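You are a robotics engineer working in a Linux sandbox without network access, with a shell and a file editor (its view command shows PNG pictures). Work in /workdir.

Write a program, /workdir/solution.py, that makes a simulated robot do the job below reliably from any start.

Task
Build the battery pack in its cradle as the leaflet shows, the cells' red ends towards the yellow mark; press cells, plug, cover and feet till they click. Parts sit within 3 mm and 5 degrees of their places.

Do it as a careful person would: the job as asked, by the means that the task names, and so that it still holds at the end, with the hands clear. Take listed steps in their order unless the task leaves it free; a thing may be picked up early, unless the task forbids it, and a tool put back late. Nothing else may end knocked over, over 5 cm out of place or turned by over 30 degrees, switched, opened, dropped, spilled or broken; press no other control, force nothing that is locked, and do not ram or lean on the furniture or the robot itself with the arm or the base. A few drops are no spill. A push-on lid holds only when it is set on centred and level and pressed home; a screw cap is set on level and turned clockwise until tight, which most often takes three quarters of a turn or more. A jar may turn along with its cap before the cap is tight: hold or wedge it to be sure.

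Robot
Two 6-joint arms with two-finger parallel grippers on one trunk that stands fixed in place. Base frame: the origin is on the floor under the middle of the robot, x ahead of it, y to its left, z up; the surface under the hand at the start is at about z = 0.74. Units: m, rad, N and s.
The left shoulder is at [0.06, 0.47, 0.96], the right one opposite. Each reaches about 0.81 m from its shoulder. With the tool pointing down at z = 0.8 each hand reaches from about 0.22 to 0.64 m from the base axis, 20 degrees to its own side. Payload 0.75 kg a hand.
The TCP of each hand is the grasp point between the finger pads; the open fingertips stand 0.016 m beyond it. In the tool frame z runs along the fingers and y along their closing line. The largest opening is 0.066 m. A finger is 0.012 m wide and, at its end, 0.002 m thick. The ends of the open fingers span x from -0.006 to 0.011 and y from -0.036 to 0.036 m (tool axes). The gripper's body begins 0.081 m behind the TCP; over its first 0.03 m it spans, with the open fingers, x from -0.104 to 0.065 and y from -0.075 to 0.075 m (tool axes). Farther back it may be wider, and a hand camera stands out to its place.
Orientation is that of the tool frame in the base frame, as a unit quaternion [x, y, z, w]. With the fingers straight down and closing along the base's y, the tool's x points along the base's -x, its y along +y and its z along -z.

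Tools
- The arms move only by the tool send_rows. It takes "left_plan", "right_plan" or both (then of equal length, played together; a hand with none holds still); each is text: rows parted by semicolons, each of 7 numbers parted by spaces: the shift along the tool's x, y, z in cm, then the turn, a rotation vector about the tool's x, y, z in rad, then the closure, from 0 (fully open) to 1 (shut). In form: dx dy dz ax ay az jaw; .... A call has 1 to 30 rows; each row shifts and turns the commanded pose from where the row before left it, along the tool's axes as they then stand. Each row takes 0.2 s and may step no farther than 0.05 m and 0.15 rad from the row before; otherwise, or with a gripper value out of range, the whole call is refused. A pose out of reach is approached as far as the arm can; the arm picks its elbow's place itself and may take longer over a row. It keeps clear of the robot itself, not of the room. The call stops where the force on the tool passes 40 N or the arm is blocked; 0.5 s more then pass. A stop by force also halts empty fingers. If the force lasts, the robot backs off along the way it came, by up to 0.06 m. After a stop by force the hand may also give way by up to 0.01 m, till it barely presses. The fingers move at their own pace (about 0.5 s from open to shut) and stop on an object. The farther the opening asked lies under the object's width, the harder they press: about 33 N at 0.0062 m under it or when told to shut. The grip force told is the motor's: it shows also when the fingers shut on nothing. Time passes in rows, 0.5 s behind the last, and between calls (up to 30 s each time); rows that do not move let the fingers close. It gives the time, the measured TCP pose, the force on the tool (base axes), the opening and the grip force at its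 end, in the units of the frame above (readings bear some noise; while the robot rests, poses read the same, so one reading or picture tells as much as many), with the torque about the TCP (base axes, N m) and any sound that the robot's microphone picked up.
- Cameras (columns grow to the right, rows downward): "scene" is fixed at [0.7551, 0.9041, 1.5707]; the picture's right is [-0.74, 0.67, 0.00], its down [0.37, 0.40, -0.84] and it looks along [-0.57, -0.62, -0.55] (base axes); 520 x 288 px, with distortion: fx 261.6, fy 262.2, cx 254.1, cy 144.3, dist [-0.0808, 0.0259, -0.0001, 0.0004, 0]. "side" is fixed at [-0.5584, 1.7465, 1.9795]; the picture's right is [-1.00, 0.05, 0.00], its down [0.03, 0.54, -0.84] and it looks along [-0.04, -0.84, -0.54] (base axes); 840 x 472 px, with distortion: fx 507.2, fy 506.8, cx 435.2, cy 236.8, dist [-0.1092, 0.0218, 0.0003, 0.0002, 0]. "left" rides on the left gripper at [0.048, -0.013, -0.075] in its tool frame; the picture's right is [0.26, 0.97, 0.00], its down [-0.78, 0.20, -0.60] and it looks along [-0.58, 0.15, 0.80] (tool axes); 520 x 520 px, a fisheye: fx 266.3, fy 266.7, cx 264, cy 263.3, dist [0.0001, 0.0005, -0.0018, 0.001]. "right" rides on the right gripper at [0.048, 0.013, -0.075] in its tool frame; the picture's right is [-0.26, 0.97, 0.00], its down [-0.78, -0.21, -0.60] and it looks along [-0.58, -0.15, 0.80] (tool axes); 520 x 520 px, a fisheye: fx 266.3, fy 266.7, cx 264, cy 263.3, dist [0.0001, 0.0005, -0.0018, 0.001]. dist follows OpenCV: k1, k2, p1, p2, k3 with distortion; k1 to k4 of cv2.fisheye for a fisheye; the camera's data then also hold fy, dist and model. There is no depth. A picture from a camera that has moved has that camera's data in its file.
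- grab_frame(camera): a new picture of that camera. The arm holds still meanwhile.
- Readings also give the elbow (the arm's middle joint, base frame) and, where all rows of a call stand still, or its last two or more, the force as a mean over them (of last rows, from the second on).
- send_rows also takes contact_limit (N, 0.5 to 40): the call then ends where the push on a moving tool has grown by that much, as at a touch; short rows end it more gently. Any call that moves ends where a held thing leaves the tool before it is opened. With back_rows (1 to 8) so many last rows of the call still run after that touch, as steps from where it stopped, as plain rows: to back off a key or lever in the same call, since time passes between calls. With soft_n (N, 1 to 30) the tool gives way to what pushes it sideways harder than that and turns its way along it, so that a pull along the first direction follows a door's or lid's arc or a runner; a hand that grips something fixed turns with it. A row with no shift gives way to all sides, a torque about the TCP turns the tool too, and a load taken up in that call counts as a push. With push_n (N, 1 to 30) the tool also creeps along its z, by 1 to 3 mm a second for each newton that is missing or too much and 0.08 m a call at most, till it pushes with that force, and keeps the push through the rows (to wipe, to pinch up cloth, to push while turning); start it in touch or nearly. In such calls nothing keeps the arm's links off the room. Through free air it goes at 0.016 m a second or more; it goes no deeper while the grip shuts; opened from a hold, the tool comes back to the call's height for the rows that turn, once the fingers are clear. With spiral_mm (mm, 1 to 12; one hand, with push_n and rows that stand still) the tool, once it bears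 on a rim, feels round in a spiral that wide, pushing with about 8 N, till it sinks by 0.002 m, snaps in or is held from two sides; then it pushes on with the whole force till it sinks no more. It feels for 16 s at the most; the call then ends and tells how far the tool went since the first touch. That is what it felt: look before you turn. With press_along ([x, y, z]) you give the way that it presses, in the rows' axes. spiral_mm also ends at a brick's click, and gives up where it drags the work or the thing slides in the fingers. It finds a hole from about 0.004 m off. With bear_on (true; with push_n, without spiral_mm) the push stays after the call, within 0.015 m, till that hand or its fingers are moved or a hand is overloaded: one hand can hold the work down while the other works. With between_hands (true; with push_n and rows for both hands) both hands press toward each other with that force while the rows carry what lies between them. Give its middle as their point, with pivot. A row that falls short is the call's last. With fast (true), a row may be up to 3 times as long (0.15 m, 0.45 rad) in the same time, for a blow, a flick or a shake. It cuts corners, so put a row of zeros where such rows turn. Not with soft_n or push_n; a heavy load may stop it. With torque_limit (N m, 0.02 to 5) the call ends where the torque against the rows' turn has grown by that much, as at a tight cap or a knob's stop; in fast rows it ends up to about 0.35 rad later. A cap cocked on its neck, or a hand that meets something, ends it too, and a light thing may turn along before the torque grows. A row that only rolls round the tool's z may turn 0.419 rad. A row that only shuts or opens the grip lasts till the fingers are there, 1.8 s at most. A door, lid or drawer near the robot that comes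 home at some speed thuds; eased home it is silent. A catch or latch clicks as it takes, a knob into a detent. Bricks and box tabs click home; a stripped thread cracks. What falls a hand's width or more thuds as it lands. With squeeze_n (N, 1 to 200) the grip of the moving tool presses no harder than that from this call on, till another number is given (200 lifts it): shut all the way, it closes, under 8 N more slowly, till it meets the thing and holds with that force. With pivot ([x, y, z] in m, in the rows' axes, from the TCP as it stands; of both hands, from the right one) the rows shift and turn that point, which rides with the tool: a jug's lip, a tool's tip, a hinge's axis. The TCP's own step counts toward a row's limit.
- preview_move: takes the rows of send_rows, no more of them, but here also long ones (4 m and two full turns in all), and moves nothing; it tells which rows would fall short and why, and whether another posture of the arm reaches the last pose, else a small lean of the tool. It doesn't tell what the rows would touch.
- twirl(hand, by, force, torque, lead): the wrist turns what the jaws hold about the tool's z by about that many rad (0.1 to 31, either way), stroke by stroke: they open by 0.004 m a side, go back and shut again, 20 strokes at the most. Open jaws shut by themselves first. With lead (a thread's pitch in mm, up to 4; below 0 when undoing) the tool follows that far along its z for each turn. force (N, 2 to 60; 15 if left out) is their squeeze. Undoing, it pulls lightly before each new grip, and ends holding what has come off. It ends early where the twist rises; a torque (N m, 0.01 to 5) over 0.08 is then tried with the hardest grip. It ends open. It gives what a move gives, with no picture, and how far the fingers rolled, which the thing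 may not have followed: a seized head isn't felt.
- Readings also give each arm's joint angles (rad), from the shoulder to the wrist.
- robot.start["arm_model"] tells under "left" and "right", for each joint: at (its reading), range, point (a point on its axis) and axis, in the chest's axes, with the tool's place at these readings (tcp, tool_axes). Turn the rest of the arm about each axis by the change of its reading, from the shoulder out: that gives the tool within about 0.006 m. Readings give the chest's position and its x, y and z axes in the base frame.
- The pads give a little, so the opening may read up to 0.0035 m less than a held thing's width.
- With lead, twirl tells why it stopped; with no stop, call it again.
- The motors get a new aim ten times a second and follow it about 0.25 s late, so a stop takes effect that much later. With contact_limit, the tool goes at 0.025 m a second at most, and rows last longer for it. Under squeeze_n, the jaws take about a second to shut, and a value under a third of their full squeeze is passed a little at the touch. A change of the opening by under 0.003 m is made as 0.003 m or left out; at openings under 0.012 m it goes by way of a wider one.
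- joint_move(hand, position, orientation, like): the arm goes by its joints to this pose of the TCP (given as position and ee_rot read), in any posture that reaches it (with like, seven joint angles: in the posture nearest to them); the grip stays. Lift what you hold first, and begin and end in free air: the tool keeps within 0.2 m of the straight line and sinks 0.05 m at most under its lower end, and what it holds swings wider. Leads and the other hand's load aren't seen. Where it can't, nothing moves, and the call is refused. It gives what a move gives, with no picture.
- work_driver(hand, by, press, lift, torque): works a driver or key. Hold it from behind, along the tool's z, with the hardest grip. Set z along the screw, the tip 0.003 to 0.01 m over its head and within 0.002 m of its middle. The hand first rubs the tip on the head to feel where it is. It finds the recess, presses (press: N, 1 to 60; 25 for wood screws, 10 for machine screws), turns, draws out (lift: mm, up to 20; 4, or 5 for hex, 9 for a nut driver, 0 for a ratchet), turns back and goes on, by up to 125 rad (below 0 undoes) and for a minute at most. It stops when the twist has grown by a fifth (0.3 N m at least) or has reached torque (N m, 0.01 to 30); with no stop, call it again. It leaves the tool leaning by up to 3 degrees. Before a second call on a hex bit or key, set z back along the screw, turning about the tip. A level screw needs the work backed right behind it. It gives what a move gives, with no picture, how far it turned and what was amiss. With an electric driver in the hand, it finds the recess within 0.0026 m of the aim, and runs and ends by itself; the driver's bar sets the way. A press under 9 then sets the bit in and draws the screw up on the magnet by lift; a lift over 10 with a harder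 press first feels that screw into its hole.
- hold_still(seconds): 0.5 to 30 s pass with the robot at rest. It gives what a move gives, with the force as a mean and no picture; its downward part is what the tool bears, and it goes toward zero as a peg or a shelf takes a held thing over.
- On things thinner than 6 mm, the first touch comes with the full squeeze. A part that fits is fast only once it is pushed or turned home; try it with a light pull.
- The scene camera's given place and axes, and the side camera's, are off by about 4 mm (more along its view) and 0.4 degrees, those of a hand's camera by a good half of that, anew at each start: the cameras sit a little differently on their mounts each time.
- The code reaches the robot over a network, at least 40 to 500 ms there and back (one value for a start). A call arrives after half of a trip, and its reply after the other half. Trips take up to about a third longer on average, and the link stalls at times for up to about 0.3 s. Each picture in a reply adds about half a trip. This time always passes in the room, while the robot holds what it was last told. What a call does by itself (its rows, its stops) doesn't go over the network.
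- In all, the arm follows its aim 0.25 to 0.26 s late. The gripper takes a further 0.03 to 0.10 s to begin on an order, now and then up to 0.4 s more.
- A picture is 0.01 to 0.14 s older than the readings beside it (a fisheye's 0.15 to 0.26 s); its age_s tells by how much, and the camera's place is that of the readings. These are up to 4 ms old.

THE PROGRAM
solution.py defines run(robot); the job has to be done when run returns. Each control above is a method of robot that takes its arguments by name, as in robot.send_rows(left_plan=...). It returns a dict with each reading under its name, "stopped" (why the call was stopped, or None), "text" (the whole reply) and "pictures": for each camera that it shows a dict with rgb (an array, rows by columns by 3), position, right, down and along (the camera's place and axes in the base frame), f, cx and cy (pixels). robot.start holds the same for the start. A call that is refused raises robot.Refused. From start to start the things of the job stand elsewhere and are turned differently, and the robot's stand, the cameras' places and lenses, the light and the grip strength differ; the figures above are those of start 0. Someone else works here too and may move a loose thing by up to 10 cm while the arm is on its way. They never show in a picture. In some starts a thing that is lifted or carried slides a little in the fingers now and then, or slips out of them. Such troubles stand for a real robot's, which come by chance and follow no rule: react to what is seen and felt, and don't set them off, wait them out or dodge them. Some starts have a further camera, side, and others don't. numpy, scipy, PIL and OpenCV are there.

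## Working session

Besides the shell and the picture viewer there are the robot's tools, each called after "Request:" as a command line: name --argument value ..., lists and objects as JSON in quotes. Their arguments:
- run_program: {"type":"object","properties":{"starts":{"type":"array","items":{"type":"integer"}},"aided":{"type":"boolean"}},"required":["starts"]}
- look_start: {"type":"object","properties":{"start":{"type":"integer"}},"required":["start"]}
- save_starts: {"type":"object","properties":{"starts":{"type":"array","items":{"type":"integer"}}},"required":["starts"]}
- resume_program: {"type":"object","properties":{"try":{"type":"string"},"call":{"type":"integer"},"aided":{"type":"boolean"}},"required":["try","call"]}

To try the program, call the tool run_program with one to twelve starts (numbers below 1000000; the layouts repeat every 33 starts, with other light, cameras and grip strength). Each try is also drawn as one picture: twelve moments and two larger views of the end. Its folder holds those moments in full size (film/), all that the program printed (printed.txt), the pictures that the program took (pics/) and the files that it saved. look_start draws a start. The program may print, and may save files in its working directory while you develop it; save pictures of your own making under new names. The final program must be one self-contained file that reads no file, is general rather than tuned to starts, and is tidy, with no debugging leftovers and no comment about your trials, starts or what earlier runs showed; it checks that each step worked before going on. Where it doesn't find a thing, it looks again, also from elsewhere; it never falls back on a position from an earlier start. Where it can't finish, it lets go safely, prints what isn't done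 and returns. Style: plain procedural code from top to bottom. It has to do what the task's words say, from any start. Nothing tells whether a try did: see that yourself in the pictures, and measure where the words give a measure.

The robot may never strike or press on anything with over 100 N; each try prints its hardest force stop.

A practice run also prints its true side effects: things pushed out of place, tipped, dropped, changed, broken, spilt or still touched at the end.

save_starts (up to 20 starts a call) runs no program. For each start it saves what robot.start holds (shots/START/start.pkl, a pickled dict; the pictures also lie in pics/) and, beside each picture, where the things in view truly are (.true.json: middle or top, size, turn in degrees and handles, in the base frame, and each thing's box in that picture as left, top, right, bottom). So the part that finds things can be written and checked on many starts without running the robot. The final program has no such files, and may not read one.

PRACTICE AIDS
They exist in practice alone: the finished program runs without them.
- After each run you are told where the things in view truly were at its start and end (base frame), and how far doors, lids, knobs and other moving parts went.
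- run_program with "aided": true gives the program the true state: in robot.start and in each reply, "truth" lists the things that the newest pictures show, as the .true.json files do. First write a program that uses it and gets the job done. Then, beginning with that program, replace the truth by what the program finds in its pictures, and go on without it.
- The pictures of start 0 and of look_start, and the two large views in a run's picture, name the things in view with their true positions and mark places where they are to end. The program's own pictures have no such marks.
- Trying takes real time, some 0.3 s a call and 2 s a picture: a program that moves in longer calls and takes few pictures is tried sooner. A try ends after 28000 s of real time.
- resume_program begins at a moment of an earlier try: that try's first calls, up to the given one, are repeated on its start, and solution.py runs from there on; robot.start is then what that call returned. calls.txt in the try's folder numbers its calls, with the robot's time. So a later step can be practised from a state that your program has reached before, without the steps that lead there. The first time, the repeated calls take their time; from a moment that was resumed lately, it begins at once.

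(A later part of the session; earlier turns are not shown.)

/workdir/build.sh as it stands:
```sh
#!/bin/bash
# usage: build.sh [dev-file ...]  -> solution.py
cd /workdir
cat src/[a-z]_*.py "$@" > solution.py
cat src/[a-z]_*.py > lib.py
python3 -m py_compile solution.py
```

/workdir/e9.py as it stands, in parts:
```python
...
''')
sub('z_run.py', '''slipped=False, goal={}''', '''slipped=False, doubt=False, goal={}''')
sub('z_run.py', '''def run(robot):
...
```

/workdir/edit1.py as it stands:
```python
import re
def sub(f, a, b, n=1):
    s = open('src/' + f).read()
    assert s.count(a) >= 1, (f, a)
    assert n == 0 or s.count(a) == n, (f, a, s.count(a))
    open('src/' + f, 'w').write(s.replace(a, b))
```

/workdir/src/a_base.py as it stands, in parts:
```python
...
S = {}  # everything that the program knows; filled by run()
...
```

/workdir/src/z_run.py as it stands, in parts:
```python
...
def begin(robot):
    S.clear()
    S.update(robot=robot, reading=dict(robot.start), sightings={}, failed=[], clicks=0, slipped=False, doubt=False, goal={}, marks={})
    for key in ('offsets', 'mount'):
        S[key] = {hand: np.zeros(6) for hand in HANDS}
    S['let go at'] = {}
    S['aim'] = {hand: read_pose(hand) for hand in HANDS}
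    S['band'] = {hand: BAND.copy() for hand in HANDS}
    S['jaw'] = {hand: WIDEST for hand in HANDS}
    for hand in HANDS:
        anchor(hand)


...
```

```bash
cd /workdir && python3 - <<'E'
from edit1 import sub
sub('z_run.py', "S.update(robot=robot, reading=dict(robot.start), sightings={}, failed=[], clicks=0, slipped=False, doubt=False, goal={}, marks={})",
"S.update(robot=robot, reading=dict(robot.start), things=[], sightings={}, marks={}, goal={}, failed=[])\n    S.update(clicks=0, slipped=False, doubt=False)")
E
./build.sh dev/trace.py; cat src/a_base.py src/b_see.py
```

```text
"""Builds the battery pack: shell, six cells, board, plug, cover and two feet, in the leaflet's order.

The arms calibrate themselves on the cradle. Every part is then found in the hand cameras, measured
again in the fingers, brought over its seat, pressed home and checked in a last picture.
Poses are 4 x 4 matrices; lengths are in metres unless a name or comment says otherwise.
"""
import cv2
import numpy as np
from scipy.spatial.transform import Rotation

HANDS = ('left', 'right')
SIDE = {'left': 1, 'right': -1}
OTHER = {'left': 'right', 'right': 'left'}
MM = 0.001
DEG = np.pi / 180
TABLE = 0.74
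WIDEST = 0.066

S = {}  # everything that the program knows; filled by run()


# ---------------------------------------------------------------- poses

def rx(a):
    return np.array([[1, 0, 0], [0, np.cos(a), -np.sin(a)], [0, np.sin(a), np.cos(a)]])


def ry(a):
    return np.array([[np.cos(a), 0, np.sin(a)], [0, 1, 0], [-np.sin(a), 0, np.cos(a)]])


def rz(a):
    return np.array([[np.cos(a), -np.sin(a), 0], [np.sin(a), np.cos(a), 0], [0, 0, 1]])


def rot(vector):
    return cv2.Rodrigues(np.array(vector, float))[0]


def rotvec(R):
    return Rotation.from_matrix(R).as_rotvec()


def pose(R=np.eye(3), p=(0, 0, 0)):
    M = np.eye(4)
    M[:3, :3], M[:3, 3] = R, p
    return M


def shift(x=0.0, y=0.0, z=0.0):
    return pose(p=(x, y, z))


def inv(M):
    return pose(M[:3, :3].T, -M[:3, :3].T @ M[:3, 3])


def apply(M, points):
    return np.asarray(points, float) @ M[:3, :3].T + M[:3, 3]


def twist(x):
    return pose(rot(x[3:]), x[:3])


def untwist(M):
    return np.r_[M[:3, 3], rotvec(M[:3, :3])]


def yaw_of(M):
    return np.arctan2(M[1, 0], M[0, 0])


def wrap(a):
    return (a + np.pi) % (2 * np.pi) - np.pi


def unit(v):
    return v / (np.linalg.norm(v, axis=-1, keepdims=True) + 1e-12)


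def orthonormal(R):
    u, _, v = np.linalg.svd(R)
    return u @ v


def lying(x, y, z, yaw):
    return pose(rz(yaw), (x, y, z))


# ---------------------------------------------------------------- the arms

DOWN = np.diag([-1.0, 1.0, -1.0])
FLANGE = ry(-np.pi / 2) @ DOWN
UPPER_ARM, ELBOW_BEND, FOREARM, HAND_LENGTH = 0.30585, 0.19595, 0.3, 0.1998
REACH = 0.602  # shoulder to wrist, with the elbow still a little bent
SHOULDER_STOP = 1.22
# Friction holds a joint while its aim leads it by something between these two angles.
BAND = np.array([[-2.7, -46, -12, -2.7, -6, -3], [2.7, -5, 2.5, 2.7, 1, 3]]) * 1e-3
SAG = np.array([-0.08, -0.035])  # how these change for the shoulder, per m that the wrist is farther out than 0.5 m
STIFFNESS = np.array([80.0, 210.0, 260.0, 60.0, 80.0, 30.0])  # N m per rad


def shoulder(hand):
    return np.array([0.06, 0.47 * SIDE[hand], 0.96])


def forward(hand, q):
    """Tool pose and Jacobian at the six joint angles q."""
    base = shoulder(hand)
    A = rz(q[0])
    elbow = base + (A @ ry(q[1] + ELBOW_BEND))[:, 2] * UPPER_ARM
    B = A @ ry(q[1] + q[2] - np.pi / 2)
    wrist = elbow + B[:, 0] * FOREARM
    C = B @ rx(q[3])
    D = C @ ry(q[4])
    R = D @ rx(q[5]) @ FLANGE
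    p = wrist + R[:, 2] * HAND_LENGTH
    axes = np.array([A[:, 2], A[:, 1], A[:, 1], B[:, 0], C[:, 1], D[:, 0]])
    arms = p - np.array([base, base, elbow, wrist, wrist, wrist])
    return pose(R, p), np.hstack([np.cross(axes, arms), axes]).T


def wrist_of(hand, poses):
    return poses[..., :3, 3] - poses[..., :3, 2] * HAND_LENGTH - shoulder(hand)


def joints(hand, M):
    """Joint angles for a tool pose, with the elbow up."""
    w = wrist_of(hand, M)
    bend = np.arccos(np.clip((w @ w - UPPER_ARM ** 2 - FOREARM ** 2) / (2 * UPPER_ARM * FOREARM), -1, 1))
    lean = np.arctan2(np.hypot(w[0], w[1]), w[2])
    lean -= np.arctan2(FOREARM * np.sin(bend), UPPER_ARM + FOREARM * np.cos(bend))
    q = [np.arctan2(w[1], w[0]), lean - ELBOW_BEND, bend + ELBOW_BEND]
    W = (rz(q[0]) @ ry(q[1] + q[2] - np.pi / 2)).T @ M[:3, :3] @ FLANGE.T
    return np.array(q + [np.arctan2(W[1, 0], -W[2, 0]), np.arccos(np.clip(W[0, 0], -1, 1)),
                         np.arctan2(W[0, 1], W[0, 2])])


def read_pose(hand):
    reading = S['reading']
    return pose(Rotation.from_quat(reading[hand + '_ee_rot']).as_matrix(), reading[hand + '_position'])


def true_pose(hand, as_read):
    return forward(hand, joints(hand, as_read) + S['offsets'][hand])[0]


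def tool(hand):
    """Where the tool truly is."""
    return true_pose(hand, read_pose(hand))


def opening(hand):
    return S['reading'][hand + '_gripper_width']


def slack(hand, poses):
    """How much farther out the wrist could go before the arm is stretched or the shoulder nears its stop."""
    x, y, z = np.moveaxis(wrist_of(hand, poses), -1, 0)
    lean = SHOULDER_STOP - 0.02 + ELBOW_BEND + S['offsets'][hand][1]
    drop = np.clip(UPPER_ARM * np.cos(lean) - z, 0, FOREARM)
    return np.minimum(np.sqrt(np.maximum(REACH ** 2 - z ** 2, 0.01)),
                      UPPER_ARM * np.sin(lean) + np.sqrt(FOREARM ** 2 - drop ** 2)) - np.hypot(x, y)


def in_reach(hand, M):
    q = joints(hand, M)
    return slack(hand, M) > 0.017 and abs(q[3]) < 1.3 and 0.3 < q[4] < 2.1 and abs(q[5]) < 2.88 and q[2] < 2.6


def pulled_in(hand, M, margin=0.002):
    """The pose, drawn towards the shoulder as far as is needed to leave that much slack."""
    return shift(*unit(wrist_of(hand, M)[:2]) * min(slack(hand, M) - margin, 0)) @ M


def read_joints(hand):
    return joints(hand, read_pose(hand))


def call(control, **arguments):
    """Calls one of the robot's controls, keeps its readings and counts the clicks. A refusal counts as a stop."""
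    try:
        reply = control(**arguments)
    except S['robot'].Refused as reason:
        return {'stopped': f'refused: {reason}'}
    S['reading'].update(reply)
    heard = ' '.join(line for line in reply.get('text', '').split('\n') if line.startswith('heard'))
    S['clicks'] += heard.count('snap') + heard.count('click') - heard.count('pop')  # a pop is a catch that has let go
    return reply


def send(paths, **options):
    """Plays the aims in paths (hand: list of poses); returns the last reply."""
    steps = {}
    for hand, path in paths.items():
        steps[hand] = []
        for aim in path:
            step = untwist(inv(S['aim'][hand]) @ aim)
            count = int(max(np.linalg.norm(step[:3]) / 0.049, np.linalg.norm(step[3:]) / 0.147)) + 1
            parts = [twist(step * i / count) for i in range(count + 1)]
            steps[hand] += [untwist(inv(a) @ b) for a, b in zip(parts, parts[1:])]
            S['aim'][hand] = aim
    count = max(len(rows) for rows in steps.values())
    for first in range(0, count, 30):
        plans = {}
        for hand, rows in steps.items():
            rows = (rows + [np.zeros(6)] * (count - len(rows)))[first:first + 30]
            plans[hand + '_plan'] = '; '.join(
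                ' '.join('%.5f' % v for v in [*row[:3] * 100, *row[3:], 1 - S['jaw'][hand] / WIDEST]) for row in rows)
        reply = call(S['robot'].send_rows, **plans, **options)
        if reply['stopped']:
            S['slipped'] |= 'left the tool' in reply['stopped']
            S['aim'].update({hand: read_pose(hand) for hand in paths})
            break
    return reply


def route(hand, start, end, pace):
    """Poses from start to end along a line, turning the way that the wrist's roll allows."""
    turn = joints(hand, end) - joints(hand, start)
    spin = Rotation.from_matrix(end[:3, :3] @ start[:3, :3].T).as_quat()
    spin = turn[0] - turn[5] + wrap(2 * np.arctan2(spin[2], spin[3]) - turn[0] + turn[5])
    tilt = rotvec(start[:3, :3].T @ rz(-spin) @ end[:3, :3])
    line = end[:3, 3] - start[:3, 3]
    count = int(max(np.linalg.norm(line) / pace, (abs(spin) + np.linalg.norm(tilt)) / 0.13)) + 1
    margin = np.clip(min(slack(hand, start), slack(hand, end)), -0.001, 0.006)
    return [pulled_in(hand, pose(rz(spin * t) @ start[:3, :3] @ rot(tilt * t), start[:3, 3] + line * t), margin)
            for t in np.arange(1, count + 1) / count]


def band_at(hand, q):
    band = S['band'][hand].copy()
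    band[:, 1] += SAG * (UPPER_ARM * np.sin(q[1] + ELBOW_BEND) + FOREARM * np.sin(q[1] + q[2]) - 0.5)
    return band


def aim_for(hand, q, lead):
    """The aim under which the joints come to rest at q; lead is 1 for a rising joint, -1 for a falling one."""
    low, high = band_at(hand, q)
    q = q + (low + high) / 2 + lead * (high - low) / 2
    q[1], q[2] = min(q[1], SHOULDER_STOP - 0.008), max(q[2], ELBOW_BEND + 0.1)
    return forward(hand, q)[0]


def aims(hand, targets, pace):
    """The aims that bring the tool through the true poses in targets, with friction allowed for."""
    now, here = read_joints(hand), tool(hand)
    low, high = band_at(hand, now)
    lead = np.clip((2 * (joints(hand, S['aim'][hand]) - now) - low - high) / (high - low), -1, 1)
    path = []
    for target in targets:
        for M in route(hand, here, target, pace):
            goal = joints(hand, M) - S['offsets'][hand]
            before, lead = lead, np.clip(lead + (goal - now) / 0.0015, -1, 1)
            if abs(lead[1] - before[1]) > 0.7:
                path.append(aim_for(hand, now, lead))
            path.append(aim_for(hand, goal, lead))
            now, here = goal, M
    S['goal'][hand] = now, lead
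    return path + path[-1:]


def learn_friction(hand):
    """Shifts the friction band by part of what the last move in free air has missed."""
    goal, lead = S['goal'][hand]
    miss = np.clip(goal - read_joints(hand), -0.015, 0.015)
    band = S['band'][hand] + 0.45 * miss
    band[:, 1] += 0.35 * miss[1] * lead[1] * np.array([-1, 1])
    S['band'][hand] = np.clip(band, BAND - 0.03, BAND + 0.03)
    S['band'][hand][0, 1] = min(S['band'][hand][0, 1], S['band'][hand][1, 1] - 0.02)


def move(hand, *targets, pace=0.035, free=True):
    """Moves the tool through the poses; tells whether it was not stopped. Free means that it should touch nothing."""
    if send({hand: aims(hand, targets, pace)})['stopped']:
        return False
    if free and np.linalg.norm((forward(hand, S['goal'][hand][0])[0] - read_pose(hand))[:3, 3]) > 0.022:
        anchor(hand)
        return not send({hand: aims(hand, targets[-1:], pace)})['stopped']
    if free:
        learn_friction(hand)
    return True


def move_both(targets):
    if not send({hand: aims(hand, targets[hand], 0.035) for hand in HANDS})['stopped']:
        for hand in HANDS:
            learn_friction(hand)


def push(hand, force, rows=4, sink=0.0):
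    """Bears on what lies under the tool with a force (base axes), rising over some rows."""
    q = read_joints(hand)
    J = forward(hand, q + S['offsets'][hand])[1]
    way = np.linalg.solve(J, np.r_[unit(np.array(force, float)), 0, 0, 0])
    load = J[:3].T @ force / STIFFNESS + way * sink
    path = [aim_for(hand, q + load * i / rows, np.tanh(way * 2)) for i in range(1, rows + 1)]
    return send({hand: path + path[-1:]})


def feel_round(hand):
    """Bears down and feels round in a spiral, till what the tool holds sinks in."""
    down = S['aim'][hand][:3, :3].T @ [0, 0, -1]
    send({hand: [S['aim'][hand]] * 2}, push_n=10, spiral_mm=3, press_along=down.tolist())
    anchor(hand)


def relax(hand):
    """Takes the load off the joints without moving them."""
    return send({hand: [aim_for(hand, read_joints(hand), np.zeros(6))]})


def set_jaw(hand, width, **options):
    S['jaw'][hand] = float(np.clip(width, 0, WIDEST))
    return send({hand: [S['aim'][hand]] * 2}, **options)


def anchor(hand):
    """Gives the arm a known aim that holds it where it stands; an arm that falls short or seeks drops its aim."""
    M = aim_for(hand, read_joints(hand), np.zeros(6))
    reply = call(S['robot'].joint_move, hand=hand, position=M[:3, 3].tolist(),
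                 orientation=Rotation.from_matrix(M[:3, :3]).as_quat().tolist())
    S['aim'][hand] = read_pose(hand) if reply['stopped'] else M


# ---------------------------------------------------------------- pictures

MOUNT = {hand: pose(orthonormal([[0.2563 * s, -0.7757, -0.5766], [0.9666, 0.2057 * s, 0.1529 * s], [0, -0.5966, 0.8026]]),
                    (0.0475, -0.0125 * s, -0.0746)) for hand, s in SIDE.items()}
# Corners of a hull around one open finger, in the tool frame (mm).
FINGER_HULL = MM * np.array([[9, 32.5, 16.8], [0, 32.2, 15.4], [-22, 35, -60], [-22, 38, -80], [12.5, 64, -22],
                             [13, 95, -42], [16, 95, -62], [18, 38, -80]])


def pixels(lens, points):
    """Fisheye projection of points in the camera frame."""
    r = np.hypot(points[..., 0], points[..., 1]) + 1e-12
    angle = np.arctan2(r, points[..., 2])
    k, t = lens['dist'], angle * angle
    scale = angle * (1 + t * (k[0] + t * (k[1] + t * (k[2] + t * k[3])))) / r
    return np.stack([lens['cx'] + lens['f'] * scale * points[..., 0],
                     lens['cy'] + lens['fy'] * scale * points[..., 1]], -1)


def sample(image, at):
    flat = at.reshape(-1, 2).astype(np.float32)
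    count = len(flat)
    flat = np.vstack([flat, np.zeros((1024 - count % 1024, 2), np.float32)]).reshape(-1, 1024, 2)
    values = cv2.remap(image, flat, None, cv2.INTER_LINEAR)
    return values.reshape(flat.shape[0] * 1024, -1)[:count].reshape(at.shape[:-1] + image.shape[2:])


def mount(hand):
    """The camera's pose in the tool frame."""
    return MOUNT[hand] @ twist(S['mount'][hand])


def eye(picture):
    """The camera's true pose when it took the picture."""
    return true_pose(picture['hand'], picture['tool']) @ mount(picture['hand'])


def free_view(picture):
    """Mask of the pixels that show neither the gripper nor the black rim."""
    height, width = picture['rgb'].shape[:2]
    v, u = np.mgrid[:height, :width]
    u, v = (u - picture['cx']) / picture['f'], (v - picture['cy']) / picture['fy']
    rays = np.dstack([u, v, np.hypot(u, v) / np.tan(np.hypot(u, v) + 1e-9)]) @ mount(picture['hand'])[:3, :3].T
    free = ((np.hypot(u, v) < 1.1) & (unit(rays)[..., 2] > 0.02)).astype(np.uint8)
    mix = np.linspace(0, 1, 12)[:, None, None, None]
    for side in (1, -1):
        hull = (FINGER_HULL - [0, (WIDEST - picture['opening']) / 2, 0]) * [1, side, 1]
        points = apply(inv(mount(picture['hand'])), (hull[:, None] * mix + hull[None] * (1 - mix)).reshape(-1, 3))
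        flat = cv2.convexHull((points[:, :2] / np.maximum(points[:, 2:], 0.002)).astype(np.float32))[:, 0]
        rim = unit(np.c_[flat, np.ones(len(flat))])
        rim = (rim[:, None] * (1 - mix[:, 0, 0]) + np.roll(rim, -1, 0)[:, None] * mix[:, 0, 0]).reshape(-1, 3)
        cv2.fillPoly(free, [np.int32(np.round(pixels(picture, rim)))], 0)
    return cv2.erode(free, np.ones((5, 5), np.uint8), borderValue=0).astype(np.float32)


def prepare(hand, raw, width):
    picture = {key: raw[key] for key in ('rgb', 'f', 'fy', 'cx', 'cy', 'dist')}
    camera = pose(orthonormal(np.stack([raw['right'], raw['down'], raw['along']], 1)), raw['position'])
    picture.update(hand=hand, tool=camera @ inv(MOUNT[hand]), opening=width)
    picture['smooth'] = cv2.GaussianBlur(raw['rgb'].astype(np.float32), (0, 0), 0.7)
    picture['free'] = free_view(picture)
    return picture


def look(hand):
    return prepare(hand, call(S['robot'].grab_frame, camera=hand)['pictures'][hand], opening(hand))


def bench_grey(picture):
    """The colour that the bare bench has, or would have, at each pixel."""
    camera = eye(picture)
    places = plane(np.clip(camera[:2, 3], (0.42, -0.45), (0.5, 0.15)), (0.2, 0.3), TABLE, 6 * MM)
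    at = pixels(picture, apply(inv(camera), places.reshape(-1, 3)))
    at = at[sample(picture['free'], at) > 0.99]
    colour = np.log(sample(picture['smooth'], at) + 4)
    level = colour.mean(1)
    tint = colour - level[:, None]
    grey = (np.abs(tint).max(1) < 0.2) & (level > np.log(55))
    if grey.sum() < 50:
        return np.full(3, 140.0)
    terms = lambda u, v: np.stack([1 + 0 * u, u, v, u * u, u * v, v * v], -1)
    A = terms(*(at / 260 - 1).T)
    field, own_tint = np.r_[np.percentile(level[grey], 40), np.zeros(5)], np.median(tint[grey], 0)
    for tolerance in (0.2, 0.15, 0.12, 0.1):
        bare = (np.abs(level - A @ field) < tolerance) & (np.abs(tint - own_tint).max(1) < tolerance / 3)
        if bare.sum() > 20:
            field = np.linalg.solve(A[bare].T @ A[bare] + np.diag([0, 3, 3, 8, 8, 8]), A[bare].T @ level[bare])
            own_tint = np.median(tint[bare], 0)
    v, u = np.mgrid[:picture['rgb'].shape[0], :picture['rgb'].shape[1]] / 260 - 1
    return np.exp((terms(u, v) @ field)[..., None] + own_tint)


def layers(picture):
    """For each colour that matters, how surely each pixel has it; level is the log of its brightness."""
    if 'layers' not in picture:
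        r, g, b = np.moveaxis(np.log((picture['smooth'] + 4) / bench_grey(picture)), -1, 0).astype(np.float32)
        level = (r + g + b) / 3
        ramp = lambda value, low, high: np.clip((value - low) / (high - low), 0, 1)
        tint = np.maximum(np.abs(r - g), np.abs(b - g))
        picture['layers'] = {
            'green': ramp(np.minimum(g - r, g - b + 0.1), 0.15, 0.35) * ramp(g, -1.5, -1.1),
            'red': ramp(r - g, 0.45, 0.7) * ramp(r, -1.0, -0.7),
            'yellow': ramp(g - b, 0.35, 0.55) * ramp(r - g, -0.08, 0) * ramp(r - g, 0.55, 0.4) * ramp(r, -0.6, -0.4),
            'blue': ramp(np.minimum(b - r, b - g + 0.2), 0.25, 0.45) * ramp(b, -0.9, -0.6),
            'dark': ramp(level, -0.55, -0.8) * ramp(tint, 0.45, 0.3),
            'cream': ramp(r, 0.06, 0.2) * ramp(r - g, 0.3, 0.2),
            'gold': ramp(g - b, 0.06, 0.25) * ramp(r, -0.25, 0) * ramp(r - g, 0.4, 0.3) * ramp(r - g, -0.08, -0.02),
            'plain': ramp(tint, 0.13, 0.08) * ramp(level, 0.2, 0.13) * ramp(level, -0.55, -0.4),
            'floor': ramp(r - b, 0.25, 0.4) * ramp(r - g, 0.12, 0.2) * ramp(r - g, 0.8, 0.65),
            'strange': np.maximum.reduce([ramp(tint, 0.12, 0.2), ramp(level, 0.18, 0.25), ramp(level, -0.9, -1.2)]),
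            'level': np.clip(level, -0.5, 0.2)}
    return picture['layers']


def plane(middle, half, z, step):
    """A grid of points at height z, with columns along x."""
    x, y = np.meshgrid(*(np.arange(c - h, c + h + 1e-9, step) for c, h in zip(middle, half)))
    return np.dstack([x, y, z + 0 * x]).astype(np.float32)


def evidence(pictures, places, names, taken=()):
    """The named layers at the places, the nearest views counting most, and where anything was seen.

    What the things taken cover in a picture is left out."""
    total, sums = 1e-9, dict.fromkeys(names, 0)
    for picture in pictures:
        points = apply(inv(eye(picture)), places)
        at = pixels(picture, points).astype(np.float32)
        free = cv2.remap(picture['free'] * ~covered(picture, taken), at, None, cv2.INTER_LINEAR) > 0.99
        weight = free / (10 * np.linalg.norm(points, axis=-1)) ** 6
        total = total + weight
        for name in names:
            sums[name] = sums[name] + weight * cv2.remap(layers(picture)[name], at, None, cv2.INTER_LINEAR)
    return {name: (value / total).astype(np.float32) for name, value in sums.items()}, total > 1e-6


# ---------------------------------------------------------------- fitting outlines
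# An outline is an array with one row for each edge point: place, direction of the edge, a direction
# that points out of the thing, and the mix of red, green and blue that is higher inside than outside.

BRIGHT = np.ones(3) / 3
DARK = -BRIGHT
YELLOW = np.array([0.5, 0.5, -1])
GREEN = np.array([-0.6, 1, -0.4])
RED = np.array([1, -0.6, -0.4])
BLUE = np.array([-0.8, -0.2, 1])
EITHER = np.zeros(3)  # stands for brighter or darker


def edge(a, b, outward, colour, step=3.0, margin=1.0):
    """Edge points from a to b, both in mm."""
    a, b = np.array(a, float), np.array(b, float)
    length = np.linalg.norm(b - a)
    t = np.linspace(margin / length, 1 - margin / length, max(2, int(length / step)))[:, None]
    return np.hstack([(a + (b - a) * t) * MM, np.tile(np.r_[(b - a) / length, outward, colour], (len(t), 1))])


def rectangle(x0, x1, y0, y1, z, colour, step=3.0, margin=1.0):
    return np.vstack([edge((x0, y0, z), (x1, y0, z), (0, -1, 0), colour, step, margin),
                      edge((x0, y1, z), (x1, y1, z), (0, 1, 0), colour, step, margin),
                      edge((x0, y0, z), (x0, y1, z), (-1, 0, 0), colour, step, margin),
                      edge((x1, y0, z), (x1, y1, z), (1, 0, 0), colour, step, margin)])


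def box_outline(low, high, viewer, colour, step=3.0, inner=False):
    """The silhouette of a box (mm) as seen from viewer (m); with inner, its other visible edges too."""
    corners = np.array([low, high], float)
    facing = np.array([viewer / MM < corners[0], viewer / MM > corners[1]])
    edges = []
    for along, i, j in ((0, 1, 2), (1, 0, 2), (2, 0, 1)):
        for si, sj in ((0, 0), (0, 1), (1, 0), (1, 1)):
            if facing[si, i] != facing[sj, j] or inner and facing[si, i]:
                ends, outward = corners.copy(), np.zeros(3)
                ends[:, i], ends[:, j] = corners[si, i], corners[sj, j]
                outward[[i, j]] = 2 * si - 1, 2 * sj - 1
                edges.append(edge(ends[0], ends[1], outward, colour, step, 0.6))
    return np.vstack(edges) if edges else np.zeros((0, 12))


def hidden(points, viewer, boxes):
    """Which points lie behind one of the boxes, each given as (pose, low corner, high corner)."""
    behind = np.zeros(len(points), bool)
    for frame, low, high in boxes:
        origin = apply(inv(frame), viewer)
        rays = apply(inv(frame), points) - origin + 1e-12
        near, far = np.sort([(np.array(low) - origin) / rays, (np.array(high) - origin) / rays], 0)
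        behind |= near.max(1) < np.minimum(far.min(1), 0.995)
    return behind


def find_edges(picture, M, outline, radius):
    """For each outline point the best edge within radius pixels: place, normal, strength, in view."""
    P = outline[:, :3]
    at = pixels(picture, apply(M, P))
    along = unit(pixels(picture, apply(M, P + outline[:, 3:6] * 1e-4)) - at)
    normal = along[:, ::-1] * [1, -1]
    normal *= np.sign(((pixels(picture, apply(M, P + outline[:, 6:9] * 1e-4)) - at) * normal).sum(1))[:, None]
    steps = np.arange(-radius - 1, radius + 1.01, 0.5)
    comb = (at[:, None, None] + steps[:, None, None] * normal[:, None, None]
            + np.array([-1.3, 0, 1.3])[:, None] * along[:, None, None])
    either = ~outline[:, 9:].any(1, keepdims=True)
    profile = (sample(picture['smooth'], comb).mean(2) * (outline[:, 9:] + either * BRIGHT)[:, None]).sum(2)
    free = sample(picture['free'], comb[:, :, 1]) > 0.99
    slope = (profile[:, :-2] - profile[:, 2:]) * (free[:, :-2] & free[:, 2:])
    slope = np.where(either, np.abs(slope), slope)
    peaks = slope[:, 1:-1] * ((slope[:, 1:-1] >= slope[:, :-2]) & (slope[:, 1:-1] >= slope[:, 2:]))
    best = (peaks * (1 - 0.5 * (steps[2:-2] / radius) ** 2)).argmax(1)
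    rows = np.arange(len(P))
    a, b, c = (slope[rows, best + i] for i in range(3))
    offset = steps[best + 2] + 0.25 * np.clip((a - c) / (a - 2 * b + c - 1e-6), -1, 1)
    middle = len(steps) // 2
    return at + offset[:, None] * normal, normal, peaks[rows, best], free[:, middle - 2:middle + 3].all(1)


def fit(pictures, shape, start, spread, boxes=(), radii=(7, 5, 3, 2, 2), least=3.0):
    """Fits shape (viewer -> outline) near the pose start; spread is the prior's deviation in start's axes.

    Gives the pose, the information that the pictures hold on it, the number of edge points
    in view, the number of those that agree, and their share."""
    prior = np.diag(1 / np.square(spread))
    X, info, count, in_view = start, np.zeros((6, 6)), 0, 0
    for radius in radii:
        views = []
        for picture in pictures:
            camera = eye(picture)
            outline = shape(apply(inv(X), camera[:3, 3]))
            outline = outline[~hidden(apply(X, outline[:, :3]), camera[:3, 3], boxes)]
            if len(outline) > 5:
                views.append((picture, inv(camera), outline[:, :3], *find_edges(picture, inv(camera) @ X, outline, radius)))
        for _ in range(3):
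            info, pull, count, in_view = np.zeros((6, 6)), np.zeros(6), 0, 0
            for picture, to_camera, P, found, normal, strength, free in views:
                M = to_camera @ X
                points = apply(M, P)
                at = pixels(picture, points)
                miss = ((at - found) * normal).sum(1)
                slope = np.stack([((pixels(picture, points + d * 1e-5) - at) * normal).sum(1) for d in M[:3, :3].T], 1) / 1e-5
                J = np.hstack([slope, np.cross(P, slope)])
                trust = free * np.clip(strength / least - 1, 0, 1)
                weight = trust / (1 + (miss / (0.3 * radius)) ** 2) ** 2 / (0.45 * radius) ** 2
                info, pull = info + J.T @ (J * weight[:, None]), pull + J.T @ (weight * miss)
                count, in_view = count + int(((trust > 0) & (np.abs(miss) < 1)).sum()), in_view + free.sum()
            X = X @ twist(-np.linalg.solve(info + prior, pull + prior @ untwist(inv(start) @ X)))
    return {'pose': X, 'info': info, 'in view': in_view, 'count': count, 'share': count / max(in_view, 1)}


def scan(picture, shape, start, reach, turn, boxes=()):
    """The pose on the plane of start, within reach and turn of it, where the outline meets most edges."""
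    camera = eye(picture)
    outline = shape(apply(inv(start), camera[:3, 3]))
    outline = outline[~hidden(apply(start, outline[:, :3]), camera[:3, 3], boxes)]
    outline = outline[::max(1, len(outline) // 70)]
    if len(outline) < 6:
        return start
    blurred = cv2.GaussianBlur(picture['smooth'], (0, 0), 1.5)
    slopes = [cv2.Sobel(blurred, -1, dx, 1 - dx) / 8 * picture['free'][..., None] for dx in (1, 0)]
    step = max(3.0 * np.linalg.norm(camera[:3, 3] - start[:3, 3]) / picture['f'], reach / 14)
    grid = np.arange(-int(reach / step), int(reach / step) + 1) * step
    shifts = np.stack(np.meshgrid(grid, grid, [0]), -1).reshape(-1, 3)
    turns = int(turn * np.abs(outline[:, :2]).max() / step / 1.5) + 1
    best = (-1, start)
    for angle in np.linspace(-turn, turn, 2 * turns + 1):
        X = start @ pose(rz(angle))
        M = inv(camera) @ X
        points = apply(M, outline[:, :3])
        at = pixels(picture, points)
        normal = unit(pixels(picture, apply(M, outline[:, :3] + outline[:, 3:6] * 1e-4)) - at)[:, ::-1] * [1, -1]
        normal *= np.sign(((pixels(picture, apply(M, outline[:, :3] + outline[:, 6:9] * 1e-4)) - at) * normal).sum(1))[:, None]
        moved = pixels(picture, (points + (shifts @ M[:3, :3].T)[:, None]).astype(np.float32))
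        drop = -sum((sample(slopes[i], moved) * (outline[:, 9:] * normal[:, i:i + 1])).sum(2) for i in (0, 1))
        score = np.sqrt(np.clip(drop, 0, 12)).sum(1)
        if score.max() > best[0]:
            best = (score.max(), X @ shift(*shifts[score.argmax()]))
    return best[1]
```

```bash
cd /workdir && cat src/c_shapes.py src/d_calib.py; cat tcal.py
```

```text
# ---------------------------------------------------------------- the things' shapes (mm)
# Each thing has x along its length and z up, from the middle of its underside. The shell's x points to its
# tongue, the cradle's to its mark. Cell and plug are taken from their centres: a cell's x points to its
# red end, the plug's to its comb.

# The silhouettes of the open fingers in the tool frame: ends of each edge and the way out of it.
FINGER_EDGES = [((7.5, 32.8, 16.7), (0.6, 32.4, 15.2), (0, 0, 1)), ((7.5, -33.3, 16.7), (0.6, -32.6, 15.3), (0, 0, 1)),
                ((-1.05, 32.25, 12.01), (-16.46, 36.15, -41.5), (-1, -1, 0)),
                ((-1.45, -32.28, 12.11), (-17.68, -35.61, -41.22), (-1, 1, 0)),
                ((8.62, 34.4, 14.78), (11.53, 62.45, -21.17), (1, 1, 0.5)),
                ((8.44, -34.94, 14.76), (12.53, -63.35, -20.83), (1, -1, 0.5))]
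CRADLE_TOP = TABLE + 6 * MM
# The plate's ends are left out in the middle, where the end stops could be taken for them.
PLATE_EDGES = np.vstack([*(edge((-137, 39.9 * s, 0), (137, 39.9 * s, 0), (0, s, 0), BRIGHT, 4, 5) for s in (1, -1)),
                         *(edge((137 * e, 21 * s, 0), (137 * e, 37 * s, 0), (e, 0, 0), BRIGHT, 2) for s in (1, -1) for e in (1, -1))])
MARK_EDGES = np.vstack([edge((135.6, -22, 0), (135.6, 22, 0), (1, 0, 0), YELLOW),
                        *(edge((128, 21.8 * s, 0), (135.6, 21.8 * s, 0), (0, s, 0), YELLOW, 2) for s in (1, -1))])
TONGUE_EDGES = np.vstack([edge((126.7, -27, 3.7), (126.7, 27, 3.7), (1, 0, 0), YELLOW, 2),
                          *(edge((111, 27.1 * s, 3.7), (126.7, 27.1 * s, 3.7), (0, s, 0), YELLOW, 2) for s in (1, -1))])
DIVIDERS = [(np.eye(4), MM * np.array([x - 1.5, y, 0]), MM * np.array([x + 1.5, y + 19, 17.5])) for x in (-105, -35, 35, 105) for y in (-24, 5)]


def plate_shape(viewer):
    return PLATE_EDGES


def cradle_shape(viewer):
    return np.vstack([PLATE_EDGES, MARK_EDGES])


def holder_shape(viewer):
    return rectangle(-121.8, 121.8, -45.9, 45.9, 3, BLUE, 5, 4)


def shell_shape(viewer):
    """The silhouette and, till the cover is on, the tongue and the metal contacts that face the viewer."""
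    if known('cover', True):
        return box_outline((-110, -29, 0), (110, 29, 24.2), viewer, DARK, 2)
    body = box_outline((-110, -28.9, 0), (110, 28.9, 7), viewer, DARK)
    edges = [body[body[:, 0] < 0.1095], TONGUE_EDGES]
    for x, facing in [(bay + 33.1 * end, -end) for bay in (-70, 0, 70) for end in (1, -1)]:
        if (viewer[0] - x * MM) * facing > 0.3 * viewer[2]:
            edges += [rectangle(7.4, 15, y - 3.65, y + 3.65, x, BRIGHT, 1.7)[:, [2, 1, 0, 5, 4, 3, 8, 7, 6, 9, 10, 11]] for y in (14.5, -14.5)]
    edges = np.vstack(edges)
    return edges[~hidden(edges[:, :3], viewer, DIVIDERS)]


def box_shape(low, high, colour, step):
    return lambda viewer: box_outline(low, high, viewer, colour, step)


def foot_shape(viewer):
    """The top, which is lighter than the sides and than the shade around them."""
    return rectangle(-11.5, 11.5, -6.6, 6.6, 12, BRIGHT, 1.2)


def arc(x, first, last, outward, colour):
    angle = np.linspace(first, last, 11)[1:-1]
    c, s, none = np.cos(angle), np.sin(angle), 0 * angle
    return np.c_[np.c_[none + x, 8.9 * c, 8.9 * s] * MM, none, -s, c, none + outward, none, none, np.tile(colour, (9, 1))]


def cell_shape(viewer):
    middle = np.arctan2(viewer[2], viewer[1])
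    half = np.arccos(min(8.9 * MM / np.hypot(viewer[1], viewer[2]), 0.9))
    near, far = (middle - 0.85 * half, middle + 0.85 * half), (middle + half, middle + 2 * np.pi - half)
    edges = [arc(21.7, *near, -1, (RED - GREEN) / 2), arc(31.4, *(far if viewer[0] > 0.032 else near), 1, RED),
             arc(-32.2, *(far if viewer[0] < -0.032 else near), -1, GREEN)]
    for angle in (middle - half, middle + half):
        out = np.array([0, np.cos(angle), np.sin(angle)])
        edges += [edge(out * 8.9 + [a, 0, 0], out * 8.9 + [b, 0, 0], out, colour, 2)
                  for a, b, colour in ((-32, 20, GREEN), (23, 30, RED))]
    return np.vstack(edges)


BOARD_BOX = (-61.6, -0.9, 0.5), (61.6, 0.9, 18)
PLUG_BOX = (-8, -19.9, -9.9), (8, 19.9, 9.9)
FOOT_BOX = (-11.8, -6.9, 0.7), (11.8, 6.9, 11.4)  # within its bevels
SHAPES = {'cradle': plate_shape, 'holder': holder_shape, 'shell': shell_shape, 'foot': foot_shape, 'cell': cell_shape,
          'cover': box_shape((-110, -29, 0), (110, 29, 16.2), DARK, 3), 'board': box_shape(*BOARD_BOX, GREEN, 2),
          'plug': box_shape(*PLUG_BOX, BRIGHT, 1.5)}
# In the fingers, a thing may be seen against any ground and in any shade.
HELD_SHAPES = {'foot': [box_shape(*FOOT_BOX, colour, 1.2) for colour in (DARK, BRIGHT)],
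               'plug': [box_shape(*PLUG_BOX, colour, 1.5) for colour in (YELLOW, BRIGHT)]}
SHADED_SHAPES = {'board': [box_shape(*BOARD_BOX, EITHER, 2)], 'plug': [box_shape(*PLUG_BOX, EITHER, 1.5)]}


def mirrored(*boxes):
    """The boxes (x0, x1, y0, y1, z0, z1) and their images on the other sides of both middle lines."""
    return [(*sorted([sx * b[0], sx * b[1]]), *sorted([sy * b[2], sy * b[3]]), *b[4:])
            for b in boxes for sx in (1, -1) for sy in (1, -1)]


# What each thing takes up; the first box is its bulk, which hides what lies behind it.
SOLIDS = {
    'cradle': [(-137, 137, -40, 40, -6, 0)] + mirrored((96, 114, 30, 37, 0, 8), (119, 126, 0, 18, 0, 8)),
    'holder': [(-122, 122, -46, 46, 0, 4)] + mirrored((0, 108, 21, 28, 0, 10), (47, 56, 34, 44, 0, 10)),
    'shell': [(-110, 128, -29, 29, 0, 3)] + mirrored(
        (0, 110, 25, 29, 0, 9), (33, 37, 5, 24, 0, 18), (103, 107, 5, 24, 0, 18), (53, 66, 0, 5, 0, 14),
        *((x - 4, x + 4, y - 1, y + 1, 0, 13) for x in (24, 46, 94) for y in (4, 24.5))),
    'cover': [(-110, 110, -29, 29, 0, 16)] + mirrored((63.5, 92.5, 0, 9.5, 0, 21)),
    'board': [(-62, 62, -1, 1, 0, 18)],
    'plug': [(-8, 8, -20, 20, -10, 10)],
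    'foot': [(-12, 12, -7, 7, 0, 12)],
    'red end': [(23, 31, -6, 6, -6, 6)],
    'cell': [(-32, 32, -6.8, 6.8, -6.8, 6.8)] + [(x, x + 22, -w, w, -h, h) for x in (-33, -11, 11) for w, h in ((9, 3.5), (3.5, 9))],
}


def corners(box):
    return MM * np.array([[x, y, z] for x in box[:2] for y in box[2:4] for z in box[4:]])


def bulk(thing, grow=0.0):
    box = np.reshape(SOLIDS[thing['kind']][0], (3, 2)) * MM
    return thing['pose'], box[:, 0] - grow, box[:, 1] + grow


def others(*but):
    """The bulks of all known things that may hide something, but for those given."""
    but += tuple(known('holder') + known('shell') + known('cover', True))
    return [bulk(thing, MM) for thing in S['things'] if not any(thing is one for one in but)]


def raised(kind, offset):
    """By how much that change of pose raises the thing's highest corner."""
    points = corners(SOLIDS[kind][0])
    return (apply(offset, points) - points)[:, 2].max()


def covered(picture, things, grow=2.5):
    """Mask of the pixels that the things, grown by some mm, take up."""
    mask = np.zeros(picture['rgb'].shape[:2], np.uint8)
    to_camera = inv(eye(picture))
    for thing in things:
        box = np.add(SOLIDS[thing['kind']][0], np.array([-1, 1] * 3) * (grow + 1.5 * (thing['kind'] == 'cell')))
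        box[5] += 5 * (thing['kind'] == 'shell')
        cuts = np.linspace(box[0], box[1], int((box[1] - box[0]) / 40) + 2)
        for piece in zip(cuts, cuts[1:]):
            at = pixels(picture, apply(to_camera @ thing['pose'], corners([*piece, *box[2:]])))
            cv2.fillConvexPoly(mask, cv2.convexHull(np.int32(np.round(at))), 1)
    return mask > 0


# ---------------------------------------------------------------- calibration

LANDMARKS = {'holder': TABLE, 'shell': TABLE, 'cover': TABLE, 'cradle': CRADLE_TOP}  # with the height of each


def fit_mount(picture):
    """Measures how the camera sits on the hand from the open fingers' silhouettes."""
    hand = picture['hand']
    mirror = np.array([1, -SIDE[hand], 1])
    outline = np.vstack([edge(a * mirror, b * mirror, out * mirror, DARK, 2, 0.5) for a, b, out in FINGER_EDGES])
    whole = dict(picture, free=np.ones_like(picture['free']))
    camera = eye(picture)
    result = fit([whole], lambda viewer: outline, camera @ inv(mount(hand)), [0.003] * 3 + [0.004] * 3,
                 radii=(14, 9, 5, 3, 2, 2))
    if result['share'] > 0.5:
        note = inv(camera) @ result['pose'], loosened(result['info'], 0.2 * MM, 0.1 * DEG)
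        S['sightings'][hand, tuple(joints(hand, picture['tool'])), None] = note


def loosened(info, length, angle):
    """The information that is left if a random shift and turn of that size come on top."""
    return info @ np.linalg.inv(np.eye(6) + np.diag([length ** 2] * 3 + [angle ** 2] * 3) @ info)


def carried_over(X, origin):
    """Turns a twist about origin, in base axes, into one of the pose X in its own axes."""
    R = X[:3, :3].T
    return np.block([[R, R @ np.cross(X[:3, 3] - origin, np.eye(3))], [np.zeros((3, 3)), R]])


def calibrate():
    """Joint offsets, camera mounts and the landmarks' poses that best explain all sightings."""
    marks = S['marks']
    spread = np.r_[[1 * DEG, 0.7 * DEG, 0.7 * DEG, 2.5 * DEG, 2.5 * DEG, 2.5 * DEG, *[2.2 * MM] * 3, *[0.25 * DEG] * 3] * 2,
                   [1, 1, 1 * MM, 1] * len(marks)]
    for _ in range(5):
        now = np.concatenate([S[key][hand] for hand in HANDS for key in ('offsets', 'mount')]
                             + [(0, 0, X[2, 3] - LANDMARKS[kind], 0) for kind, X in marks.items()])
        H, g = np.diag(spread ** -2.0), now / spread ** 2
        for (hand, q, kind), (seen, info) in S['sightings'].items():
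            first = 12 * HANDS.index(hand)
            J = np.zeros((6, len(now)))
            frame, arm = forward(hand, q + S['offsets'][hand]) if kind else (np.eye(4), None)
            X = marks.get(kind, np.eye(4))
            camera = frame @ mount(hand)
            J[:, first + 6:first + 12] = -carried_over(X, camera[:3, 3]) @ np.kron(np.eye(2), camera[:3, :3])
            if kind:
                J[:, first:first + 6] = -carried_over(X, frame[:3, 3]) @ arm
                J[:, 24 + 4 * list(marks).index(kind):][:, :4] = np.eye(6)[:, [0, 1, 2, 5]]
            miss = untwist(inv(camera @ seen) @ X)
            weight = info / (1 + miss @ info @ miss / 25)
            H, g = H + J.T @ weight @ J, g + J.T @ weight @ miss
        step = -np.linalg.solve(H, g)
        for first, hand in zip((0, 12), HANDS):
            S['offsets'][hand] = S['offsets'][hand] + step[first:first + 6]
            S['mount'][hand] = S['mount'][hand] + step[first + 6:first + 12]
        for kind, change in zip(marks, step[24:].reshape(-1, 4)):
            marks[kind] = marks[kind] @ lying(*change)


def note_sighting(picture, kind, result):
    """Keeps a good fit of a landmark for the calibration; tells whether it was one."""
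    if result['count'] < 50 or result['share'] < (0.82 if kind == 'cradle' else 0.75):
        return False
    X, info = result['pose'], loosened(result['info'], 0.3 * MM, 0.08 * DEG) * (0.1 if kind == 'shell' else 1)
    mark = S['marks'].setdefault(kind, lying(*X[:2, 3], LANDMARKS[kind], yaw_of(X)))
    if mark[:3, 0] @ X[:3, 0] < 0 and kind != 'shell':
        flip = np.diag([-1, -1, 1] * 2)
        X, info = X @ pose(rz(np.pi)), flip @ info @ flip
    if np.linalg.norm(mark[:3, 3] - X[:3, 3]) > 0.08 or mark[:3, 0] @ X[:3, 0] < 0.97:
        return False
    S['sightings'][picture['hand'], tuple(joints(picture['hand'], picture['tool'])), kind] = inv(eye(picture)) @ X, info
    calibrate()
    return True


def past_cells(picture):
    """The picture without the cells, which may lie across the edges of anything."""
    cells = np.uint8(layers(picture)['green'] + layers(picture)['red'] > 0.5)
    return dict(picture, free=picture['free'] * (1 - cv2.dilate(cells, np.ones((7, 7), np.uint8))))


def search_landmark(pictures, kind):
    """Looks for the landmark anywhere in the pictures of one hand."""
    taken = [{'kind': other, 'pose': X} for other, X in S['marks'].items() if other != kind]
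    for score, X in candidates(pictures, kind, BENCH_MIDDLE, BENCH_HALF, taken, 2):
        for picture in best_views(pictures, X[:3, 3], 2) if score > LEAST_SCORE[kind] else ():
            start, spread = shift(z=LANDMARKS[kind] - TABLE) @ X, [0.02, 0.02, 0.015, 4 * DEG, 4 * DEG, 10 * DEG]
            results = [fit([past_cells(picture)], SHAPES[kind], start, spread, radii=(*wide, 7, 5, 3, 2, 2)) for wide in ((9,), (24, 18, 14, 10))]
            if note_sighting(picture, kind, max(results, key=lambda result: result['count'])):
                return


def track_landmarks(picture):
    """Fits the landmarks near where the calibration expects them."""
    picture = past_cells(picture)
    for kind in S['marks']:
        for doubt in (0.004, 0.01):
            start = scan(picture, SHAPES[kind], S['marks'][kind], 2 * doubt, 6 * doubt)
            if note_sighting(picture, kind, fit([picture], SHAPES[kind], start, [doubt] * 3 + [4 * doubt] * 3)):
                break


def view_pose(hand, point, distance, yaw, least_tilt=0):
    """A pose from which the camera sees the point past the fingertips, leaning no more than needed."""
    outward = unit(np.r_[point[:2] - shoulder(hand)[:2], 0])
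    for tilt in np.arange(least_tilt, 60, 4) * DEG:
        R = rot(np.cross(outward, [0, 0, 1]) * tilt) @ rz(yaw) @ DOWN
        M = pose(R, point - R @ (MOUNT[hand][:3, 3] + distance * unit(np.array([-0.2, 0.05 * SIDE[hand], 1]))))
        if in_reach(hand, M):
            break
    return M


def swoop(hand, goal):
    """Goes to the pose by way of a safe height, for use while the bench is not yet mapped."""
    high = lambda M: pulled_in(hand, shift(z=max(0.94 - M[2, 3], 0)) @ M, 0.006)
    move(hand, high(tool(hand)), high(goal), goal)


def rest_pose(hand):
    return pose(DOWN, (0.27, 0.44 * SIDE[hand], 0.98))


def overview():
    """Eight pictures that cover the bench."""
    pictures = []
    for x, left_y, right_y in ((0.36, 0.24, -0.17), (0.36, 0.02, -0.42), (0.58, 0.02, -0.40), (0.58, 0.22, -0.17)):
        move_both({hand: [view_pose(hand, np.array([x, y, TABLE]), 0.32, -0.26 * SIDE[hand])]
                   for hand, y in zip(HANDS, (left_y, right_y))})
        pictures += [look(hand) for hand in HANDS]
    return pictures


def towards_mark(pictures, X):
    """The cradle's pose with x towards the yellow mark, which a cell may hide."""
    ends = [X, X @ pose(rz(np.pi))]
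    maps = [evidence(pictures, apply(end, plane((0.131, 0), (0.003, 0.02), 0, MM)), ('yellow', 'green', 'red'))[0] for end in ends]
    return ends[np.argmax([(8 * one['yellow'] + one['green'] + one['red']).mean() for one in maps])]


def find_cradle(pictures):
    """Calibrates both arms on the big things and finds the cradle; tells whether that has worked."""
    for picture in pictures[:6]:
        fit_mount(picture)
    calibrate()
    for kind in LANDMARKS:
        for hand in HANDS:
            search_landmark([picture for picture in pictures if picture['hand'] == hand], kind)
    for hand, y in (('left', 0.0), ('right', 0.0), ('left', 0.15), ('right', -0.15)):
        if 'cradle' not in S['marks'] or not any(one[0] == hand and one[2] for one in S['sightings']):
            swoop(OTHER[hand], rest_pose(OTHER[hand]))
            swoop(hand, view_pose(hand, np.array([0.47, y, TABLE]), 0.32, -1.2 * SIDE[hand]))
            picture = look(hand)
            for kind in LANDMARKS:
                search_landmark([picture], kind)
    if 'cradle' not in S['marks']:
        return False
    for picture in pictures:
        track_landmarks(picture)
    close = []
    for hand in HANDS:  # near views, with the wrist turned both ways
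        swoop(OTHER[hand], rest_pose(OTHER[hand]))
        for yaw, tilt in ((-90, 24), (90, 12)):
            point = S['marks']['cradle'][:3, 3] + [0, 0.04 * SIDE[hand], 0]
            swoop(hand, view_pose(hand, point, 0.21, (yaw - 25) * SIDE[hand] * DEG, tilt))
            close.append(look(hand))
            track_landmarks(close[-1])
    S['cradle'] = towards_mark(pictures + close, S['marks']['cradle'])
    return True
"""./py tcal.py run : replays the calibration"""
from off import *
import sys, time
def load_first(run, n=16):
    d = pickle.load(open(run + '/log.pkl', 'rb'))
    files = [f for f in sorted(glob.glob(run + '/pics/*.png'), key=lambda f: int(f.split('/')[-1].split('_')[0])) if ('left' in f or 'right' in f) and '/000_' not in f]
    S.clear(); S.update(d['S'])
    P=d['pics']; n=next(i for i,p in enumerate(P+[dict(things=1)]) if p.get('things'))
    P=P[:n]
    for p, f in zip(P, files[-len(d['pics']):]):
        if 'rgb' not in p: p['rgb'] = cv2.imread(f)[..., ::-1].copy()
        p['smooth'] = cv2.GaussianBlur(p['rgb'].astype(np.float32), (0, 0), 0.7)
    return d,P
def replay_cal(run, verbose=True):
    d,P=load_first(run); old=dict(S); t0=time.process_time()
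    for i,p in enumerate(P): p['index']=i
    S.clear(); S.update(sightings={},failed=[],marks={})
    for key in ('offsets','mount'): S[key]={h:np.zeros(6) for h in HANDS}
    for p in P: p['free']=free_view(p)
    rest=P[8:]
    lib.swoop=lambda *a:None
    def look(hand):
        own=[i for i,p in enumerate(rest) if p['hand']==hand]
        return rest.pop(own[-2] if len(own)>1 else own[0]) if own else [p for p in P if p['hand']==hand][-1]
    lib.look=look
    if not hasattr(lib,'_nc'): lib._nc=lib.note_sighting
    def nc(picture,kind,result):
        ok=lib._nc(picture,kind,result)
        if verbose: print(' pic',picture['index'],picture['hand'],kind,ok,result['count'],round(result['share'],2),(result['pose'][:3,3]*1000).round(1))
        return ok
    lib.note_sighting=nc
    ok=lib.find_cradle(P[:8])
    res=[]
    for (hand,q,kind),(seen,info) in S['sightings'].items():
        if kind:
            m=untwist(inv(forward(hand,q+S['offsets'][hand])[0]@mount(hand)@seen)@S['marks'][kind]); res.append((hand[0],kind[:2],m@info@m))
    print(run[5:],ok,*(((S['cradle'][:3,3]*1000).round(1),round(yaw_of(S['cradle'])/DEG,1),'d',((S['cradle']-old['cradle'])[:3,3]*1000).round(1)) if ok else ()),
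          *[h+':'+''.join(f"{k}{sum(r[:2]==(h,k) for r in res)}" for k in ('ho','sh','co','cr')) for h in 'lr'], f"med {np.median([r[2] for r in res]):.1f}", *[f"{a}{b}{c:.0f}" for a,b,c in res if c>20], f'cpu {time.process_time()-t0:.0f}',flush=True)
    if verbose:
        for h in HANDS: print(h,S['offsets'][h]/DEG,S['mount'][h]*[1000,1000,1000,57,57,57],'old',old['offsets'][h]/DEG)
        print({k:(X[:3,3]*1000).round(1) for k,X in S['marks'].items()})
    return d,P
if __name__=='__main__':
    for r in sys.argv[1:]: replay_cal(r,len(sys.argv)<3)
```

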